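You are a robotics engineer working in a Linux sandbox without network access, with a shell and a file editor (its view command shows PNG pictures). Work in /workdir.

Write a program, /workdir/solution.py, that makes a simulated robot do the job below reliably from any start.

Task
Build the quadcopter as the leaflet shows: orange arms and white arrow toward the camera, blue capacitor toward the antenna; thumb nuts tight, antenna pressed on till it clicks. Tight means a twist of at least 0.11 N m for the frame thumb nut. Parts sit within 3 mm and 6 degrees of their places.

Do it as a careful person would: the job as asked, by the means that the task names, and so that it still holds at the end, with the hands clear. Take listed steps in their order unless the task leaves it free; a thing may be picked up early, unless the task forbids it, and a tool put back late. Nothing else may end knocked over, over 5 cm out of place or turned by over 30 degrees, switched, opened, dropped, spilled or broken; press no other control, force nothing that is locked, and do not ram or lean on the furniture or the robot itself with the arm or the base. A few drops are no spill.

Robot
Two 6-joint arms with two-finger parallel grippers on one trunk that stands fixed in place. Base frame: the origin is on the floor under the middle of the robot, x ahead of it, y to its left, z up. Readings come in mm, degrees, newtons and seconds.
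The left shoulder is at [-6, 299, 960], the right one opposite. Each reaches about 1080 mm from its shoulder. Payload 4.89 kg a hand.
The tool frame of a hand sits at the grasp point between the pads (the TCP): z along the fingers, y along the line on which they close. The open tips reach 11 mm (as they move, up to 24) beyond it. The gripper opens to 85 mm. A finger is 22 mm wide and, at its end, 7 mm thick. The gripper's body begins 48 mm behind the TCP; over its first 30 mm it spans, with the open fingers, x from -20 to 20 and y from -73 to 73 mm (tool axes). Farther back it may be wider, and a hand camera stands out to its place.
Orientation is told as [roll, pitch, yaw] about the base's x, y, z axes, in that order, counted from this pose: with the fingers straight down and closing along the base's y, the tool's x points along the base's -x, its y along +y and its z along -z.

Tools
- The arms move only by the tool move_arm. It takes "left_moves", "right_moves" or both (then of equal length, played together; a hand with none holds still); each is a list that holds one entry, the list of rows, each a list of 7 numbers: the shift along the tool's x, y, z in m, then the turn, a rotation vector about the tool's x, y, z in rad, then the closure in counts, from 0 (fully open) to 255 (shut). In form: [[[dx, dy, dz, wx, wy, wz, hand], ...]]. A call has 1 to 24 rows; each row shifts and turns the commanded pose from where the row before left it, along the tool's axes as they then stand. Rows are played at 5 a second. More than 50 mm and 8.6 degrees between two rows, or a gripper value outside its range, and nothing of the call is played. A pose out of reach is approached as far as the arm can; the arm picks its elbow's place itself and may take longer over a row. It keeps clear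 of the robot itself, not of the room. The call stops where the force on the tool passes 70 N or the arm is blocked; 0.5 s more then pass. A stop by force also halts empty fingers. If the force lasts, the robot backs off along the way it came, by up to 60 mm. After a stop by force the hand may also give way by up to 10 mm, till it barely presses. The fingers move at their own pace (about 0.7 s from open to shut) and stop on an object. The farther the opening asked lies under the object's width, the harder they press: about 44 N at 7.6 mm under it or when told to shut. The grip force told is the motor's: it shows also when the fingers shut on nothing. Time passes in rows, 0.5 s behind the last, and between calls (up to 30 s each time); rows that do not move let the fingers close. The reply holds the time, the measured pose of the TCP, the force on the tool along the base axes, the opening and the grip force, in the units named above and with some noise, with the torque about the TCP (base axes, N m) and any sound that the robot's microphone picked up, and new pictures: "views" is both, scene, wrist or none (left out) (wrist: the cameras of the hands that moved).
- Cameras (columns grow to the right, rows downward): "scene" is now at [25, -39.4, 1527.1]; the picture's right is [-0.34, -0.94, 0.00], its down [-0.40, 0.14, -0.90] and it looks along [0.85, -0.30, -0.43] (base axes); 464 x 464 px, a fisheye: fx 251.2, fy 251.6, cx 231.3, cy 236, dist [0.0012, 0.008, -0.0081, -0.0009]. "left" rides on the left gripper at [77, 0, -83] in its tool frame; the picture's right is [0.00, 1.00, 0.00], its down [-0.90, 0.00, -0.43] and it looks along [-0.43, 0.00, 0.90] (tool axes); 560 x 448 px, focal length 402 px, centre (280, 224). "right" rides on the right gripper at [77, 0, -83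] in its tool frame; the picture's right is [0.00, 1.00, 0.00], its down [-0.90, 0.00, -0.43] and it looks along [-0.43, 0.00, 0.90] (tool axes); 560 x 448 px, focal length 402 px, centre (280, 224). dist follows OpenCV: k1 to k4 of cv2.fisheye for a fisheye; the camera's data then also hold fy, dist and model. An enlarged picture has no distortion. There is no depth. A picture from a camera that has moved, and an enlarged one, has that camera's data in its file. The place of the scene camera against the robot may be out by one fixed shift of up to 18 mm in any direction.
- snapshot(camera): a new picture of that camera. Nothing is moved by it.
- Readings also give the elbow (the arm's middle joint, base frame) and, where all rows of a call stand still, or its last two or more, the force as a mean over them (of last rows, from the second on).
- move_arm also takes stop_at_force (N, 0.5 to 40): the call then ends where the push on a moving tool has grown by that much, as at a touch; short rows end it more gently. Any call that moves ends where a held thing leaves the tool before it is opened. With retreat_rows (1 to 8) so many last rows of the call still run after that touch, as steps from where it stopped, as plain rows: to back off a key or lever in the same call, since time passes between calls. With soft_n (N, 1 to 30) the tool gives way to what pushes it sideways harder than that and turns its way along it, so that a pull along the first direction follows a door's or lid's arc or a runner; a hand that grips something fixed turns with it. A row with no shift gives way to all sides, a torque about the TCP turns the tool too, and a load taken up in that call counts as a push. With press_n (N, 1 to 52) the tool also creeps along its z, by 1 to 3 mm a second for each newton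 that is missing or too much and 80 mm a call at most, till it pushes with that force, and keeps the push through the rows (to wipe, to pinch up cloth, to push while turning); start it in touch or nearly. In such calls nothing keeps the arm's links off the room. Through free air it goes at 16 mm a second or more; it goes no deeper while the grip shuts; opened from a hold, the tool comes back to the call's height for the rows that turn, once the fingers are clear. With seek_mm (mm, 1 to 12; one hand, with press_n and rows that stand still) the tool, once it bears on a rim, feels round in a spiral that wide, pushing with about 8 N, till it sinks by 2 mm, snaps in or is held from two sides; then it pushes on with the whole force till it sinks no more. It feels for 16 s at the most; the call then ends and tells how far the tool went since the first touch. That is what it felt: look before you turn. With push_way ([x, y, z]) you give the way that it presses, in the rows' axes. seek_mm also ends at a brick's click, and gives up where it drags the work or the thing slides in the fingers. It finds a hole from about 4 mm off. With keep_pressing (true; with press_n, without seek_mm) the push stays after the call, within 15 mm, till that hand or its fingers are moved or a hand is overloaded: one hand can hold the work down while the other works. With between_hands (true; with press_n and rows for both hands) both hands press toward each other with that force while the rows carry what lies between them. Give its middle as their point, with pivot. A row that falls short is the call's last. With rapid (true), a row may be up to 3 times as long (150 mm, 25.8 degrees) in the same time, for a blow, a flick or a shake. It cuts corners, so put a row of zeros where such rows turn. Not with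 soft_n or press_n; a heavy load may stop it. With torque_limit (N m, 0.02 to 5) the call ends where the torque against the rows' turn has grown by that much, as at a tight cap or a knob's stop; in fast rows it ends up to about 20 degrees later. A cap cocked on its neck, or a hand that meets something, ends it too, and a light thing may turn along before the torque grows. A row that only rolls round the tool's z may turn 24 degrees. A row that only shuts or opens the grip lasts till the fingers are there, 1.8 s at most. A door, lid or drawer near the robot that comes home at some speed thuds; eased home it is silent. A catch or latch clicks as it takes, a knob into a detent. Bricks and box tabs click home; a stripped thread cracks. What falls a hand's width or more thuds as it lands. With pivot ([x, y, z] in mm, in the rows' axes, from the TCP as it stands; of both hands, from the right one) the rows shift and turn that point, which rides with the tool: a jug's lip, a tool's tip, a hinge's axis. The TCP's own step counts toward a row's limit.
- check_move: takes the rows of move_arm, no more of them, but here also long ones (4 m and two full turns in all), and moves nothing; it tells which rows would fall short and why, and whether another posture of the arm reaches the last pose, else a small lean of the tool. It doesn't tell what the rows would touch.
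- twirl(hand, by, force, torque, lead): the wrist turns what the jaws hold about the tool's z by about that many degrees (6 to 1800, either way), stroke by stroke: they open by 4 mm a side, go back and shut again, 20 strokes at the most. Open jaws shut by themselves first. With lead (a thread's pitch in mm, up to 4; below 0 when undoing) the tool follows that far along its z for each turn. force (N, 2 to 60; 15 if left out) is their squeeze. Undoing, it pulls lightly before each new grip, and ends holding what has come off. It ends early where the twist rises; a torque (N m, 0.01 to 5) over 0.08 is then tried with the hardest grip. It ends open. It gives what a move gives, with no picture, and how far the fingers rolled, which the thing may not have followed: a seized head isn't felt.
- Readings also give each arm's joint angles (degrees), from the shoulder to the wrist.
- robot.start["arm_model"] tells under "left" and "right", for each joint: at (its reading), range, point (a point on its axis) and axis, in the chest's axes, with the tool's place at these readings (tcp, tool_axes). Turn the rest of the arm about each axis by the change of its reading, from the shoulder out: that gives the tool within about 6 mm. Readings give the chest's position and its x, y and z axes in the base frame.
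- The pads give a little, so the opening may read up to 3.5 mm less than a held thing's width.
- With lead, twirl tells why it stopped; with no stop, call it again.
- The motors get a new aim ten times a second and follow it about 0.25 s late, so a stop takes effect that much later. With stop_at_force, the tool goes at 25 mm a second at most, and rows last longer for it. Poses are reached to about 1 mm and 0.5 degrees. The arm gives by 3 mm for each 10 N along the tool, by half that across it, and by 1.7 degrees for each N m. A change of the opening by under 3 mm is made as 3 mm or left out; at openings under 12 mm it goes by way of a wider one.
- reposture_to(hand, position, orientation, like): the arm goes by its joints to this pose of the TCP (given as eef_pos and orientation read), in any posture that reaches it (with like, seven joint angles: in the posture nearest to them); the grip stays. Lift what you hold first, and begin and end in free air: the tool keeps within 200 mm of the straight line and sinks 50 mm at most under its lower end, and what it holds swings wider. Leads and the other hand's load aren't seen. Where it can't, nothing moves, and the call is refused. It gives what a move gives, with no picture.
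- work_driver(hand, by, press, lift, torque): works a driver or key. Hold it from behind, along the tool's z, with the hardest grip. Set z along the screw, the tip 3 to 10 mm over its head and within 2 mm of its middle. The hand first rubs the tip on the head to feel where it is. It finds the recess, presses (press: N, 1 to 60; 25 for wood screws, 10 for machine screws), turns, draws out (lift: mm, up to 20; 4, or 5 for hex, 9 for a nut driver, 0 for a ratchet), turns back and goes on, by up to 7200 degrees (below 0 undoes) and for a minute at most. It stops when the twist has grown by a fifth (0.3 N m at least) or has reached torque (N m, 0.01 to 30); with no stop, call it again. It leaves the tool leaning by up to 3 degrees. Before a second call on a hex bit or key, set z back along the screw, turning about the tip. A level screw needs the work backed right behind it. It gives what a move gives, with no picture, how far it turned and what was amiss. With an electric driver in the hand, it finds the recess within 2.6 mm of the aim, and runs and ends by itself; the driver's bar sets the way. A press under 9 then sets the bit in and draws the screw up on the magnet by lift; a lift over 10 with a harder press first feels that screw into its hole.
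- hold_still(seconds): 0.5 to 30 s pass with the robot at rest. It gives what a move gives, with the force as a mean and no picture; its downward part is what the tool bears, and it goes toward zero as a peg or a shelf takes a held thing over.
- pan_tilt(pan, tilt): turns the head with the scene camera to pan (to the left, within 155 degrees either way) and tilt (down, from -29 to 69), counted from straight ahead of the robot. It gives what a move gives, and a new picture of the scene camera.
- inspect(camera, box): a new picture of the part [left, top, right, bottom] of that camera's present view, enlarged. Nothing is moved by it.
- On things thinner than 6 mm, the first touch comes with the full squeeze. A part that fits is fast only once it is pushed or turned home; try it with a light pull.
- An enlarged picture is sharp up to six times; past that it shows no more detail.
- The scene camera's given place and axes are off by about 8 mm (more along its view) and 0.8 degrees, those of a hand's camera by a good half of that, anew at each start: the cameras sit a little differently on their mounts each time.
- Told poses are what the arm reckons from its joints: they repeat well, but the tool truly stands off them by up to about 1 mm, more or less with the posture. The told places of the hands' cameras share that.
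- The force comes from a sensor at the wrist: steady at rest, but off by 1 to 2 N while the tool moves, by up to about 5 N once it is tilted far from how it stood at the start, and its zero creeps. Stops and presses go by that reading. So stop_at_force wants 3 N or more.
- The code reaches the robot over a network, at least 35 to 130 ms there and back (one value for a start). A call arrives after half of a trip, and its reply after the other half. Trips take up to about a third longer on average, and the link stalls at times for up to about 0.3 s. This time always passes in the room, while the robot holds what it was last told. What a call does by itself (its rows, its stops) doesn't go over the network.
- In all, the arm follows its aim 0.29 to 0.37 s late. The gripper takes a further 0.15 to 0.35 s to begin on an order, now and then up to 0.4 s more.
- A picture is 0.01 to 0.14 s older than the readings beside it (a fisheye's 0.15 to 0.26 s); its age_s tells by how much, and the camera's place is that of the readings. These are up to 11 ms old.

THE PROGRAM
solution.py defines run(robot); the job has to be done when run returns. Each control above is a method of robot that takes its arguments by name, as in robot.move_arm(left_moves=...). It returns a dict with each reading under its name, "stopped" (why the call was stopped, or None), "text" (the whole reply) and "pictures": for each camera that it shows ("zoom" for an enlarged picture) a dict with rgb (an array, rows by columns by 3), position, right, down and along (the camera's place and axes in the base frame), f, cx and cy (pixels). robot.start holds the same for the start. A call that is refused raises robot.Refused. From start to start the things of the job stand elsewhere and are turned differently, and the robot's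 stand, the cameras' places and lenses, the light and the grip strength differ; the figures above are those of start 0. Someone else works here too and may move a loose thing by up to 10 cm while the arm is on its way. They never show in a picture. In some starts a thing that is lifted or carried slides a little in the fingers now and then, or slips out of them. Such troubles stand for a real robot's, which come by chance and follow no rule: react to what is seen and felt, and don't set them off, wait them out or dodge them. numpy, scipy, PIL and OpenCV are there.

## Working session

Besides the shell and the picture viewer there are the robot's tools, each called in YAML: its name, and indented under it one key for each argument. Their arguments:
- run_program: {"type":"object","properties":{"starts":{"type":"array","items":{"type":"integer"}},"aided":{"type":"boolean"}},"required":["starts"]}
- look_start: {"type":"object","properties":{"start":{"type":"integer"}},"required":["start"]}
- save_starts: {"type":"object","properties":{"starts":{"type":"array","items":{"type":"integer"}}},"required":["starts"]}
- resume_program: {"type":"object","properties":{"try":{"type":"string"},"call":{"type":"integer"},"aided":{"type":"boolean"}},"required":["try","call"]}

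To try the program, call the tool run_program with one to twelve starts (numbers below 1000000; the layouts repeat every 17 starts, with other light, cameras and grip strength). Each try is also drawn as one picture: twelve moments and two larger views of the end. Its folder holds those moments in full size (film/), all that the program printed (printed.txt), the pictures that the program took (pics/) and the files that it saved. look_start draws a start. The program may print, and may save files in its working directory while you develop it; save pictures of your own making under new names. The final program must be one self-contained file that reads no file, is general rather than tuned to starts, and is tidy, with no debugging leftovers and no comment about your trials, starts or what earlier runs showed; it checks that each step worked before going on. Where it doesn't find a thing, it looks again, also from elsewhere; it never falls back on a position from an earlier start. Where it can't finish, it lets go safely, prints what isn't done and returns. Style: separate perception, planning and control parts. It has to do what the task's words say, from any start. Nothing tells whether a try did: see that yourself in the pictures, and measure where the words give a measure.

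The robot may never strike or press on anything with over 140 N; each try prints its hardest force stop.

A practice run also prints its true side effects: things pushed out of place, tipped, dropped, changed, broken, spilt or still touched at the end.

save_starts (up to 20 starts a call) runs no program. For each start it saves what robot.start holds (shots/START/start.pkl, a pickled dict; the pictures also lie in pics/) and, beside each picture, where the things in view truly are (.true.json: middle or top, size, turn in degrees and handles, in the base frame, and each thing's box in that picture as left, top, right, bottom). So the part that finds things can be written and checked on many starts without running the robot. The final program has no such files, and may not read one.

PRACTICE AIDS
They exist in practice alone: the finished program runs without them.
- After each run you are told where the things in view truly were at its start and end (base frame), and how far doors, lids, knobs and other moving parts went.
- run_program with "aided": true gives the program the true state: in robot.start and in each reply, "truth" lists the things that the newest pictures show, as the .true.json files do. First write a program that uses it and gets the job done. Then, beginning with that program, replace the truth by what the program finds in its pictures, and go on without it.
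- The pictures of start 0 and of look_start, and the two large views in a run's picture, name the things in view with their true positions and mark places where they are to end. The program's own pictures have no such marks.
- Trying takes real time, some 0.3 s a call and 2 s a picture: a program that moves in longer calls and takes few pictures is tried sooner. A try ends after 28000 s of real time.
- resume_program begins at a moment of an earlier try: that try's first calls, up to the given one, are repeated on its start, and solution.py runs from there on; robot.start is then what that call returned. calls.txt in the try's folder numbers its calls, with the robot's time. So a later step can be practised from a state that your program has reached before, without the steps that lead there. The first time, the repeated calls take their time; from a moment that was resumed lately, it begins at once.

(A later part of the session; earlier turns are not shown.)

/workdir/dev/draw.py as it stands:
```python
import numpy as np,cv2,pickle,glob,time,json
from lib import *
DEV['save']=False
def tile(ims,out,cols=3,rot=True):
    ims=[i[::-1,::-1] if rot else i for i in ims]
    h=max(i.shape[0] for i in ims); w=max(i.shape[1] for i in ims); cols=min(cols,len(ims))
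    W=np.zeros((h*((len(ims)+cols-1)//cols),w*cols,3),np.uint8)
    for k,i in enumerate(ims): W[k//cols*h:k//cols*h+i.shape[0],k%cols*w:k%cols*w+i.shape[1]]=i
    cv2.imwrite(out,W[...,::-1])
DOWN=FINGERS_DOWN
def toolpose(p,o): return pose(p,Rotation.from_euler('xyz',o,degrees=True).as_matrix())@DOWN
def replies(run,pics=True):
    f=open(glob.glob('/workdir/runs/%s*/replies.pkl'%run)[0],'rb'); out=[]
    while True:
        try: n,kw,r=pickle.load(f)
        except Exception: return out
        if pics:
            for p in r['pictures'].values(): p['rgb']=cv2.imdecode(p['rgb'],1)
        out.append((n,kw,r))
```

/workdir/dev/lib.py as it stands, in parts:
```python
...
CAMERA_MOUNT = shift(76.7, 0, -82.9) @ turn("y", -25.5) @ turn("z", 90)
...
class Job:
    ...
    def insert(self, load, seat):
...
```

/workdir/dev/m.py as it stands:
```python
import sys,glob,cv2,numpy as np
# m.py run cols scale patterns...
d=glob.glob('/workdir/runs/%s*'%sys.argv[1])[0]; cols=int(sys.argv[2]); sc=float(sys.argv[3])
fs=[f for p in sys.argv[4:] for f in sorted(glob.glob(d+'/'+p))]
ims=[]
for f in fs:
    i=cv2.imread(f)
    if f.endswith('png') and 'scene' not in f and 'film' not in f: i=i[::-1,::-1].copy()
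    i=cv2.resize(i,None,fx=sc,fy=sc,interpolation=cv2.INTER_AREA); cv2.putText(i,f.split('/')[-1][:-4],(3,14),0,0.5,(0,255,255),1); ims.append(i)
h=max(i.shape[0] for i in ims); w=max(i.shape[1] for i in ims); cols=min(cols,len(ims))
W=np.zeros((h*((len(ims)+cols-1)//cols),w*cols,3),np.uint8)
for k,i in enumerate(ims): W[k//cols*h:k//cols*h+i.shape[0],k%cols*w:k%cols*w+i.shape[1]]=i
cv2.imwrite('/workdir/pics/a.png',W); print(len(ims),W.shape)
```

run_program:
  starts: [0]
  aided: true

```text
start 0: the program ran to its end; ended at 108 s after 90 calls; force stops 0; side effects: none; picture: runs/011_start0/film.png
truly, at the start (base frame, mm): bottom plate middle [908.0, -248.0, 767.0], turned 100.0 degrees; orange motor arm middle [727.0, 145.0, 763.0], turned 55.0 degrees; standoff middle [761.0, -511.0, 758.0], turned 23.0 degrees; orange motor arm middle [883.0, -1.0, 769.0], turned -91.0 degrees; standoff middle [860.0, -616.0, 758.0], turned 143.0 degrees; teal motor arm middle [833.0, 0.0, 769.0], turned -91.0 degrees; standoff middle [736.0, -604.0, 754.0], turned 167.0 degrees; teal motor arm middle [933.0, -2.0, 769.0], turned -91.0 degrees; standoff middle [802.0, -575.0, 758.0], turned 1.0 degrees; clamp plate middle [781.0, -703.0, 770.0], turned -147.0 degrees; speed controller board middle [885.0, -487.0, 749.0], turned -90.0 degrees; nose camera middle [811.0, 126.0, 757.0], turned -91.0 degrees; top plate middle [866.0, -691.0, 755.0], turned -2.0 degrees; frame thumb nut middle [791.0, -475.0, 750.0], turned -90.0 degrees; frame thumb nut middle [897.0, -588.0, 750.0], turned 162.0 degrees; tail antenna middle [897.0, 129.0, 780.0], turned -91.0 degrees
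truly, at the end (base frame, mm): bottom plate middle [908.0, -248.0, 767.0], turned 100.0 degrees; orange motor arm middle [727.0, 145.0, 763.0], turned 55.0 degrees; orange motor arm middle [883.0, -1.0, 769.0], turned -91.0 degrees; teal motor arm middle [833.0, 0.0, 769.0], turned -91.0 degrees; teal motor arm middle [933.0, -2.0, 769.0], turned -91.0 degrees; speed controller board middle [885.0, -487.0, 749.0], turned -90.0 degrees; nose camera middle [811.0, 126.0, 757.0], turned -91.0 degrees; tail antenna middle [897.0, 129.0, 780.0], turned -91.0 degrees; plate tray middle [861.0, -585.0, 748.0], turned -90.0 degrees; quadcopter leaflet middle [1135.0, -231.0, 873.0], turned -81.0 degrees; arm tray middle [851.0, 37.0, 747.0], turned -91.0 degrees
#6 [ 800. -330.  900.] [ 0.  -0.8  0.9] [ 0.  -0.8  0.8] [ 0.  -0.8  0.8] [ 0.  -0.8  0.8] [ 0.  -0.8  0.8] [ 0.  -0.8  0.8] [0. 0. 0.]
#11 [ 800. -330.  880.] [0.1 0.4 0.5] [0.2 0.4 0.5] [0.2 0.4 0.5] [0.2 0.4 0.5] [0.2 0.4 0.5] [0. 0. 0.]
#16 [ 800. -330.  877.] [0.3 0.3 0.5] [0.3 0.3 0.6] [0.3 0.3 0.6] [0.3 0.3 0.6] [0.3 0.3 0.6] [0. 0. 0.]
#21 [ 800.  -330.   874.5] [ 0.3  0.4 -0.1] [0.4 0.4 0. ] [0.4 0.4 0. ] [0.4 0.4 0. ] [0.4 0.4 0. ] [0. 0. 0.]
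#26 [ 800.5 -330.   873.5] [-0.4  0.3 -0.1] [-0.4  0.3  0. ] [-0.4  0.3 -0.1] [-0.4  0.3  0. ] [-0.4  0.3  0. ] [0. 0. 0.]
#31 [ 800.5 -329.3  872.5] [-0.3 -0.5  0.1] [-0.3 -0.5  0.2] [-0.3 -0.5  0.2] [-0.3 -0.5  0.2] [-0.3 -0.5  0.1] [0. 0. 0.]
#36 [ 800.  -329.3  871.5] [ 0.2 -0.4  0.1] [ 0.2 -0.4  0.2] [ 0.2 -0.4  0.2] [ 0.2 -0.4  0.1] [ 0.2 -0.4  0.2] [0. 0. 0.]
#41 [ 800.  -330.   870.5] [0.2 0.3 0. ] [0.2 0.3 0.1] [0.2 0.2 0.1] [0.2 0.2 0.1] [0.2 0.3 0.1] [0. 0. 0.]
#46 [ 800.  -330.   869.5] [0.2 0.5 0.1] [0.2 0.5 0.2] [0.2 0.5 0.2] [0.2 0.5 0.2] [0.2 0.5 0.1] [0. 0. 0.]
#51 [ 800. -330.  865.] [0.4 0.6 0.5] [0.4 0.6 0.6] [0.4 0.6 0.6] [0.4 0.6 0.5] [0.4 0.6 0.5] [0. 0. 0.]
#56 [ 801. -330.  865.] [ 0.2 -0.1 -0.5] [ 0.2 -0.1 -0.5] [ 0.2 -0.1 -0.6] [ 0.2 -0.1 -0.5] [ 0.2 -0.1 -0.5] [0. 0. 0.]
#61 [ 802. -330.  865.] [ 0.2 -0.3 -0.5] [ 0.2 -0.1 -0.4] [ 0.2 -0.1 -0.4] [ 0.2 -0.1 -0.4] [ 0.2 -0.1 -0.4] [0. 0. 0.]
#66 [ 801. -330.  865.] [ 0.2  0.2 -0.4] [ 0.2  0.2 -0.4] [ 0.2  0.2 -0.4] [ 0.2  0.2 -0.4] [ 0.2  0.2 -0.4] [0. 0. 0.]
#71 [ 801. -329.  865.] [-0.5  0.7 -0.1] [-0.5  0.6 -0.1] [-0.5  0.6 -0.1] [-0.5  0.6 -0.1] [-0.5  0.6 -0.1] [0. 0. 0.]
#76 [ 801. -328.  865.] [-0.5 -0.4 -0.1] [-0.5 -0.4 -0.1] [-0.5 -0.4 -0.1] [-0.5 -0.4 -0.1] [-0.5 -0.4 -0.1] [0. 0. 0.]
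#81 [ 801. -329.  865.] [-0.5  0.6 -0.1] [-0.5  0.6 -0.1] [-0.5  0.6 -0.1] [-0.5  0.6 -0.1] [-0.5  0.6 -0.1] [0. 0. 0.]
#84 [ 801. -329.  860.] [-0.2  0.4  0.4] [-0.2  0.4  0.5] [-0.2  0.4  0.5] [0. 0. 0.]
#87 [ 801. -329.  855.] [-0.3  0.5  0.3] [-0.3  0.5  0.4] [-0.3  0.4  0.4] [0. 0. 0.]
#90 [ 801. -329.  850.] [-0.5  0.5  0.4] [-0.5  0.5  0.5] [-0.5  0.5  0.5] [0. 0. 0.]
```

```bash
cd /workdir && cat runs/011_start0/printed.txt
```

```text
#6 [ 800. -330.  900.] [ 0.  -0.8  0.9] [ 0.  -0.8  0.8] [ 0.  -0.8  0.8] [ 0.  -0.8  0.8] [ 0.  -0.8  0.8] [ 0.  -0.8  0.8] [0. 0. 0.]
#11 [ 800. -330.  880.] [0.1 0.4 0.5] [0.2 0.4 0.5] [0.2 0.4 0.5] [0.2 0.4 0.5] [0.2 0.4 0.5] [0. 0. 0.]
#16 [ 800. -330.  877.] [0.3 0.3 0.5] [0.3 0.3 0.6] [0.3 0.3 0.6] [0.3 0.3 0.6] [0.3 0.3 0.6] [0. 0. 0.]
#21 [ 800.  -330.   874.5] [ 0.3  0.4 -0.1] [0.4 0.4 0. ] [0.4 0.4 0. ] [0.4 0.4 0. ] [0.4 0.4 0. ] [0. 0. 0.]
#26 [ 800.5 -330.   873.5] [-0.4  0.3 -0.1] [-0.4  0.3  0. ] [-0.4  0.3 -0.1] [-0.4  0.3  0. ] [-0.4  0.3  0. ] [0. 0. 0.]
#31 [ 800.5 -329.3  872.5] [-0.3 -0.5  0.1] [-0.3 -0.5  0.2] [-0.3 -0.5  0.2] [-0.3 -0.5  0.2] [-0.3 -0.5  0.1] [0. 0. 0.]
#36 [ 800.  -329.3  871.5] [ 0.2 -0.4  0.1] [ 0.2 -0.4  0.2] [ 0.2 -0.4  0.2] [ 0.2 -0.4  0.1] [ 0.2 -0.4  0.2] [0. 0. 0.]
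#41 [ 800.  -330.   870.5] [0.2 0.3 0. ] [0.2 0.3 0.1] [0.2 0.2 0.1] [0.2 0.2 0.1] [0.2 0.3 0.1] [0. 0. 0.]
#46 [ 800.  -330.   869.5] [0.2 0.5 0.1] [0.2 0.5 0.2] [0.2 0.5 0.2] [0.2 0.5 0.2] [0.2 0.5 0.1] [0. 0. 0.]
#51 [ 800. -330.  865.] [0.4 0.6 0.5] [0.4 0.6 0.6] [0.4 0.6 0.6] [0.4 0.6 0.5] [0.4 0.6 0.5] [0. 0. 0.]
#56 [ 801. -330.  865.] [ 0.2 -0.1 -0.5] [ 0.2 -0.1 -0.5] [ 0.2 -0.1 -0.6] [ 0.2 -0.1 -0.5] [ 0.2 -0.1 -0.5] [0. 0. 0.]
#61 [ 802. -330.  865.] [ 0.2 -0.3 -0.5] [ 0.2 -0.1 -0.4] [ 0.2 -0.1 -0.4] [ 0.2 -0.1 -0.4] [ 0.2 -0.1 -0.4] [0. 0. 0.]
#66 [ 801. -330.  865.] [ 0.2  0.2 -0.4] [ 0.2  0.2 -0.4] [ 0.2  0.2 -0.4] [ 0.2  0.2 -0.4] [ 0.2  0.2 -0.4] [0. 0. 0.]
#71 [ 801. -329.  865.] [-0.5  0.7 -0.1] [-0.5  0.6 -0.1] [-0.5  0.6 -0.1] [-0.5  0.6 -0.1] [-0.5  0.6 -0.1] [0. 0. 0.]
#76 [ 801. -328.  865.] [-0.5 -0.4 -0.1] [-0.5 -0.4 -0.1] [-0.5 -0.4 -0.1] [-0.5 -0.4 -0.1] [-0.5 -0.4 -0.1] [0. 0. 0.]
#81 [ 801. -329.  865.] [-0.5  0.6 -0.1] [-0.5  0.6 -0.1] [-0.5  0.6 -0.1] [-0.5  0.6 -0.1] [-0.5  0.6 -0.1] [0. 0. 0.]
#84 [ 801. -329.  860.] [-0.2  0.4  0.4] [-0.2  0.4  0.5] [-0.2  0.4  0.5] [0. 0. 0.]
#87 [ 801. -329.  855.] [-0.3  0.5  0.3] [-0.3  0.5  0.4] [-0.3  0.4  0.4] [0. 0. 0.]
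#90 [ 801. -329.  850.] [-0.5  0.5  0.4] [-0.5  0.5  0.5] [-0.5  0.5  0.5] [0. 0. 0.]
```

```bash
cd /workdir && python3 - <<'E'
import json,glob,pickle,numpy as np
for s in range(17):
    d=glob.glob(f'runs/00[45]_start{s}')[0]
    T=json.load(open(d+'/truth.json'))
    print(s,len(T),' | '.join('%s %s y%d t%d'%(t['name'][:9],[int(v) for v in t['centre']],t['yaw'],t['tilt']) for t in T if any(k in t['name'] for k in('tray','leaf','bottom','clamp','top pl'))))
print([ (t['name'],t['size']) for t in T if 'tray' in t['name'] or 'leaf' in t['name']])
E
python3 - <<'E'
import sys; sys.path.insert(0,'/workdir/dev')
from draw import *
for s in range(17):
    p=pickle.load(open(f'/workdir/shots/{s}/start.pkl','rb')); o=[]
    for side in('left','right'):
        T=toolpose(p[side+'_eef_pos'],p[side+'_orientation']); o.append((np.array(p['pictures'][side]['position'])-(T@CAMERA_MOUNT)[:3,3]).round(1))
    print(s,*o,p['chest position'],p['left_eef_pos'],p['right_eef_pos'])
E
```

```text
0 20 bottom pl [908, -248, 767] y100 t0 | clamp pla [781, -703, 770] y-147 t5 | top plate [866, -691, 755] y-2 t0 | quadcopte [1135, -231, 873] y-81 t0
1 18 bottom pl [928, -282, 767] y169 t0 | clamp pla [913, -709, 767] y-141 t1 | top plate [916, -688, 755] y0 t0
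2 19 bottom pl [849, -203, 767] y154 t0 | clamp pla [906, -504, 763] y156 t4 | top plate [816, -638, 755] y0 t0 | arm tray [811, 85, 747] y-90 t0
3 16 bottom pl [849, -214, 767] y77 t0 | clamp pla [824, -437, 764] y-90 t11 | top plate [816, -588, 755] y0 t0
4 19 bottom pl [853, -244, 767] y109 t0 | clamp pla [838, -718, 767] y43 t0 | top plate [822, -691, 755] y1 t0 | quadcopte [1109, -271, 873] y-97 t0
5 19 bottom pl [818, -276, 767] y-36 t0 | clamp pla [895, -591, 764] y-87 t4 | top plate [816, -688, 755] y0 t0
6 17 bottom pl [806, -183, 767] y107 t0 | clamp pla [705, -604, 762] y140 t0 | top plate [816, -588, 755] y0 t0
7 16 bottom pl [794, -189, 767] y-152 t0 | clamp pla [641, -490, 760] y-90 t18 | top plate [766, -588, 755] y0 t0
8 20 bottom pl [897, -305, 767] y115 t0 | clamp pla [887, -547, 765] y141 t4 | top plate [816, -688, 755] y0 t0 | quadcopte [1084, -314, 873] y-87 t0
9 17 bottom pl [811, -256, 767] y-29 t0 | clamp pla [888, -478, 765] y97 t1 | top plate [816, -638, 755] y0 t0
10 19 bottom pl [905, -241, 767] y69 t0 | clamp pla [941, -575, 764] y-128 t4 | top plate [844, -682, 755] y-6 t0
11 17 bottom pl [869, -168, 767] y-46 t0 | clamp pla [865, -555, 767] y17 t1 | top plate [862, -570, 755] y1 t0
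12 16 bottom pl [757, -190, 767] y59 t0 | clamp pla [665, -622, 762] y-61 t0 | top plate [766, -588, 755] y0 t0
13 20 bottom pl [860, -306, 767] y56 t0 | clamp pla [802, -713, 767] y79 t1 | top plate [829, -688, 755] y-3 t0 | quadcopte [1076, -223, 873] y-86 t0
14 16 bottom pl [834, -188, 767] y-106 t0 | clamp pla [852, -612, 767] y100 t1 | top plate [820, -580, 755] y-1 t0
15 20 bottom pl [805, -138, 767] y-20 t0 | clamp pla [771, -576, 767] y-74 t0 | top plate [807, -576, 755] y2 t0 | arm tray [811, 135, 747] y-90 t0
16 16 bottom pl [853, -198, 767] y141 t0 | clamp pla [816, -589, 769] y-58 t0 | top plate [816, -588, 755] y0 t0
[]
0 [0.1 0.7 0.3] [0.5 0.1 0. ] [-0.0, -0.0, 960.0] [560.5, -2.4, 1040.5] [526.2, -463.0, 999.8]
1 [-0.2 -1.   0.6] [-0.6 -0.2 -0.2] [-0.0, -0.1, 960.0] [442.6, 457.0, 1008.8] [460.4, -524.2, 1085.8]
2 [-0.8 -0.2  0.4] [-0.6  0.4 -0.2] [0.1, -0.1, 959.9] [560.4, -12.6, 1050.2] [443.3, -404.4, 1025.2]
3 [-0.6 -0.7  0.6] [-0.8 -0.1 -0.1] [-0.3, -0.1, 960.1] [560.6, 6.2, 1079.1] [519.2, -378.6, 1090.6]
4 [-0.1  0.7  0.4] [ 0.5  0.  -0.1] [0.0, -0.1, 959.8] [559.8, 29.2, 1079.0] [490.5, -599.3, 1083.6]
5 [ 0.1 -0.2  0.2] [-0.4 -0.6  0.3] [0.0, -0.0, 960.2] [468.4, -69.9, 1084.1] [442.4, -563.1, 1064.4]
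6 [-0.9  0.   0.6] [-0.7  0.9 -0.1] [0.2, 0.1, 960.1] [645.1, 44.7, 998.5] [436.3, -401.9, 1079.5]
7 [-0.2 -0.6  0.5] [ 0.3 -0.4 -1.7] [-0.0, -0.0, 960.0] [557.7, 56.3, 1043.0] [513.8, -413.6, 1006.9]
8 [-0.7  0.   0.8] [-0.3  0.3  0. ] [-0.1, 0.1, 960.0] [557.4, -57.8, 1025.1] [510.7, -489.2, 989.4]
9 [0.1 0.5 0.4] [ 0.4 -0.2  0. ] [0.0, -0.1, 959.8] [560.3, 21.8, 1075.4] [571.4, -504.4, 1028.8]
10 [-0.9  0.6  0.6] [-0.2  0.8 -0.1] [-0.0, -0.0, 960.0] [560.4, 14.6, 1049.7] [467.2, -461.8, 992.1]
11 [-0.4 -0.7  0.6] [-0.7 -0.1  0. ] [-0.0, 0.2, 960.1] [553.5, 87.0, 1089.9] [506.0, -489.4, 1044.8]
12 [0.5 0.6 0.7] [ 0.1 -0.5  0.1] [0.0, -0.0, 960.1] [559.8, -26.5, 1033.7] [546.0, -508.5, 1018.3]
13 [-2.2  0.   0. ] [ 0.1  0.6 -0. ] [-0.1, -0.1, 960.0] [558.5, -48.4, 1090.0] [471.1, -422.2, 1049.9]
14 [-0.7 -0.3  0.4] [-0.4  0.6 -0.2] [-0.1, -0.0, 959.9] [549.2, 109.4, 1008.7] [637.5, -449.8, 1040.6]
15 [-0.5  0.6  0.5] [ 0.9  0.1 -1.7] [-0.2, 0.1, 960.1] [613.3, 28.0, 1001.3] [478.9, -416.6, 1039.3]
16 [ 0.1 -0.3  0.6] [-0.5 -0.7  0.2] [0.0, 0.0, 960.0] [559.9, 27.1, 1036.8] [571.1, -400.1, 1088.8]
```

```bash
cd /workdir && ls runs/003_start0/pics runs/002_start0/pics runs/010_start0/film | head -60; python3 dev/m.py 010 2 0.6 'film/*end*' 'film/*large*' 2>&1 | tail -1; ls runs/010_start0
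```

```text
runs/002_start0/pics:
000_left.json
000_left.png
000_right.json
000_right.png
000_scene.json
000_scene.png
002_scene.json
002_scene.png
003_zoom.json
003_zoom.png
004_right.json
004_right.png
005_zoom.json
005_zoom.png
006_zoom.json
006_zoom.png
007_zoom.json
007_zoom.png
008_zoom.json
008_zoom.png
009_zoom.json
009_zoom.png
010_zoom.json
010_zoom.png
011_zoom.json
011_zoom.png
012_zoom.json
012_zoom.png
013_zoom.json
013_zoom.png

runs/003_start0/pics:
000_left.json
000_left.png
000_right.json
000_right.png
000_scene.json
000_scene.png
002_right.json
002_right.png
003_right.json
003_right.png
005_zoom.json
005_zoom.png
006_right.json
006_right.png
007_zoom.json
007_zoom.png
008_right.json
008_right.png
010_zoom.json
010_zoom.png
011_zoom.json
011_zoom.png
012_zoom.json
012_zoom.png
013_zoom.json
013_zoom.png
014_right.json
ValueError: max() iterable argument is empty
calls.txt
film
film.png
o0009_take0.jpg
o0009_take1.jpg
o0014_held0.jpg
o0016_drone0.jpg
o0019_hover0.jpg
o0021_hover0.jpg
pics
printed.txt
replies.pkl
solution.py
state02.pkl
state03.pkl
```

```bash
cd /workdir && ls runs/010_start0/film; python3 - <<'E'
import cv2,glob,numpy as np
a=[cv2.imread(glob.glob(f'/workdir/runs/00[45]_start{s}')[0]+'/pics/013_right.png')[::-1,::-1] for s in (0,4,8,13)]
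b=[cv2.imread(f) for f in sorted(glob.glob('/workdir/runs/010_start0/film/*'))[-2:]]
print([x.shape for x in b])
b=[cv2.resize(x,(560,448)) for x in b]
cv2.imwrite('/workdir/pics/a.png',np.vstack([np.hstack(a[:3]),np.hstack([a[3]]+b)]))
E
```

```text
00_0s.png
01_16s.png
02_29s.png
03_50s.png
04_63s.png
05_75s.png
06_88s.png
07_100s.png
08_113s.png
09_137s.png
10_153s.png
11_167s.png
[(400, 640, 3), (400, 640, 3)]
```

View /workdir/pics/a.png

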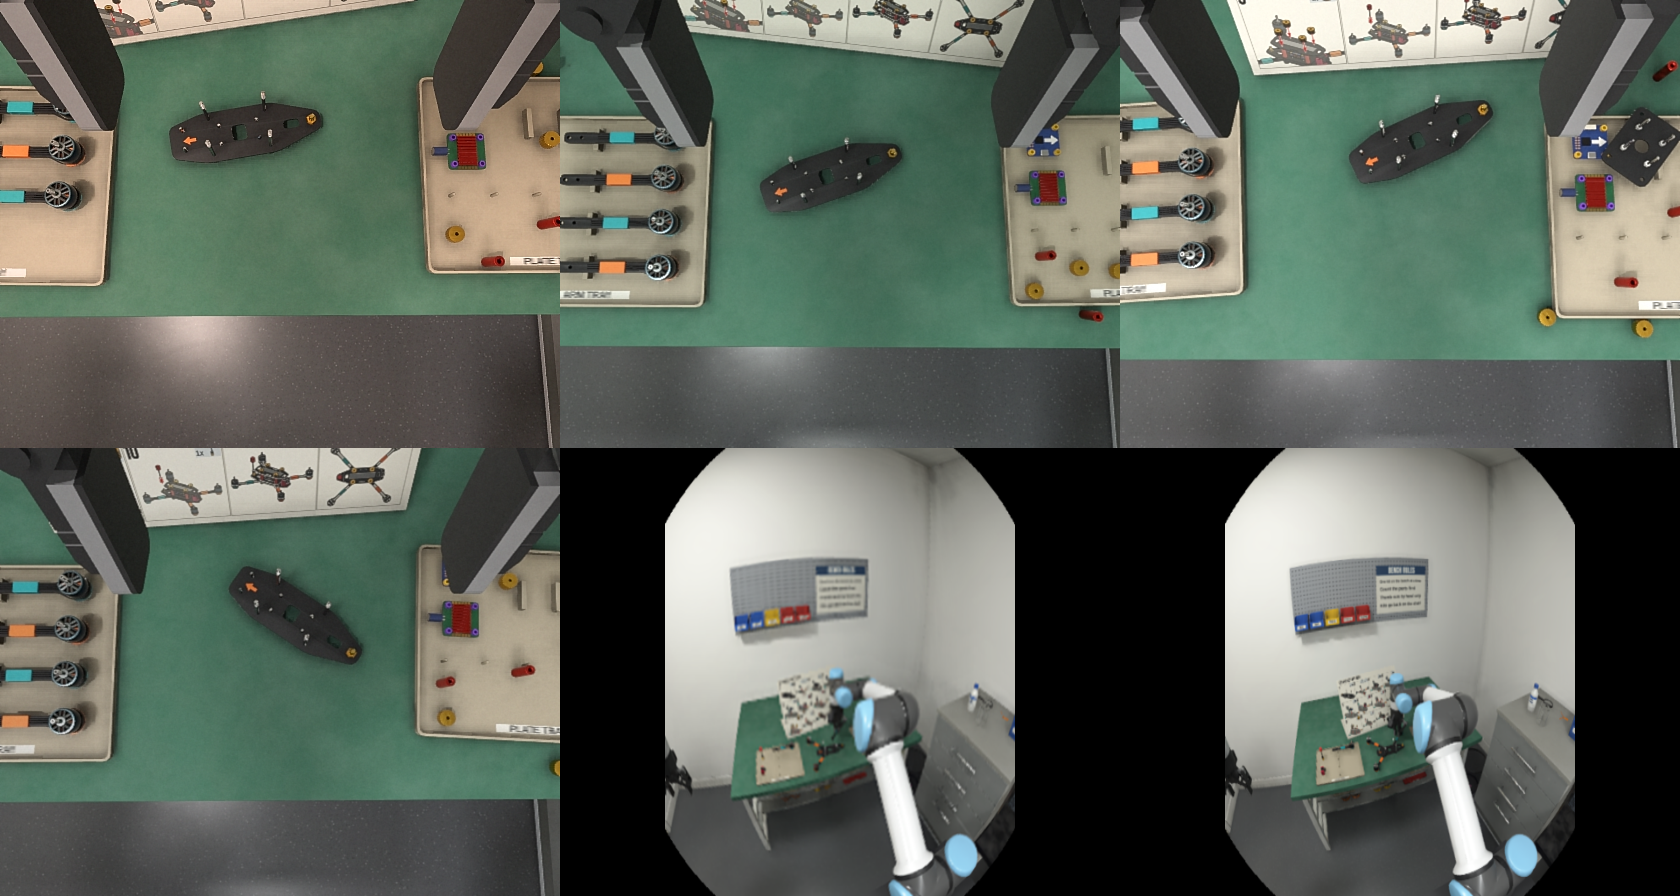

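```bash
cd /workdir && python3 - <<'E'
import json,glob,collections
D=collections.defaultdict(collections.Counter); X=collections.defaultdict(list)
for s in range(17):
    T=json.load(open(glob.glob(f'runs/00[45]_start{s}')[0]+'/truth.json'))
    for t in T: D[t['name']][(int(t['centre'][2]),t['tilt'])]+=1; X[t['name']].append(t['centre'][:2])
import numpy as np
for k,v in D.items(): print(k,dict(v),np.min(X[k],0),np.max(X[k],0))
E
```

```text
bottom plate {(767, 0): 17} [ 757. -306.] [ 928. -138.]
orange motor arm {(763, 3): 1, (769, 0): 29, (764, 1): 1, (767, 2): 1, (766, 3): 1, (764, 6): 1} [690. -49.] [941. 145.]
standoff {(758, 0): 39, (754, 0): 28, (745, 90): 1} [ 641. -707.] [1044. -350.]
teal motor arm {(769, 0): 33, (764, 1): 1} [740. -10.] [991. 236.]
clamp plate {(770, 5): 1, (767, 1): 4, (763, 4): 1, (764, 11): 1, (767, 0): 2, (764, 4): 2, (762, 0): 2, (760, 18): 1, (765, 4): 1, (765, 1): 1, (769, 0): 1} [ 641. -718.] [ 941. -437.]
speed controller board {(749, 0): 17} [ 759. -490.] [ 935. -368.]
nose camera {(757, 0): 14, (753, 0): 3} [711.  94.] [991. 249.]
top plate {(755, 0): 17} [ 766. -691.] [ 916. -570.]
frame thumb nut {(750, 0): 36, (746, 0): 16} [ 685. -692.] [1038. -334.]
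tail antenna {(780, 0): 9} [849. 123.] [946. 227.]
flight controller board {(748, 0): 17} [ 727. -498.] [ 993. -373.]
quadcopter leaflet {(873, 0): 4} [1076. -314.] [1135. -223.]
arm tray {(747, 0): 2} [811.  85.] [811. 135.]
```

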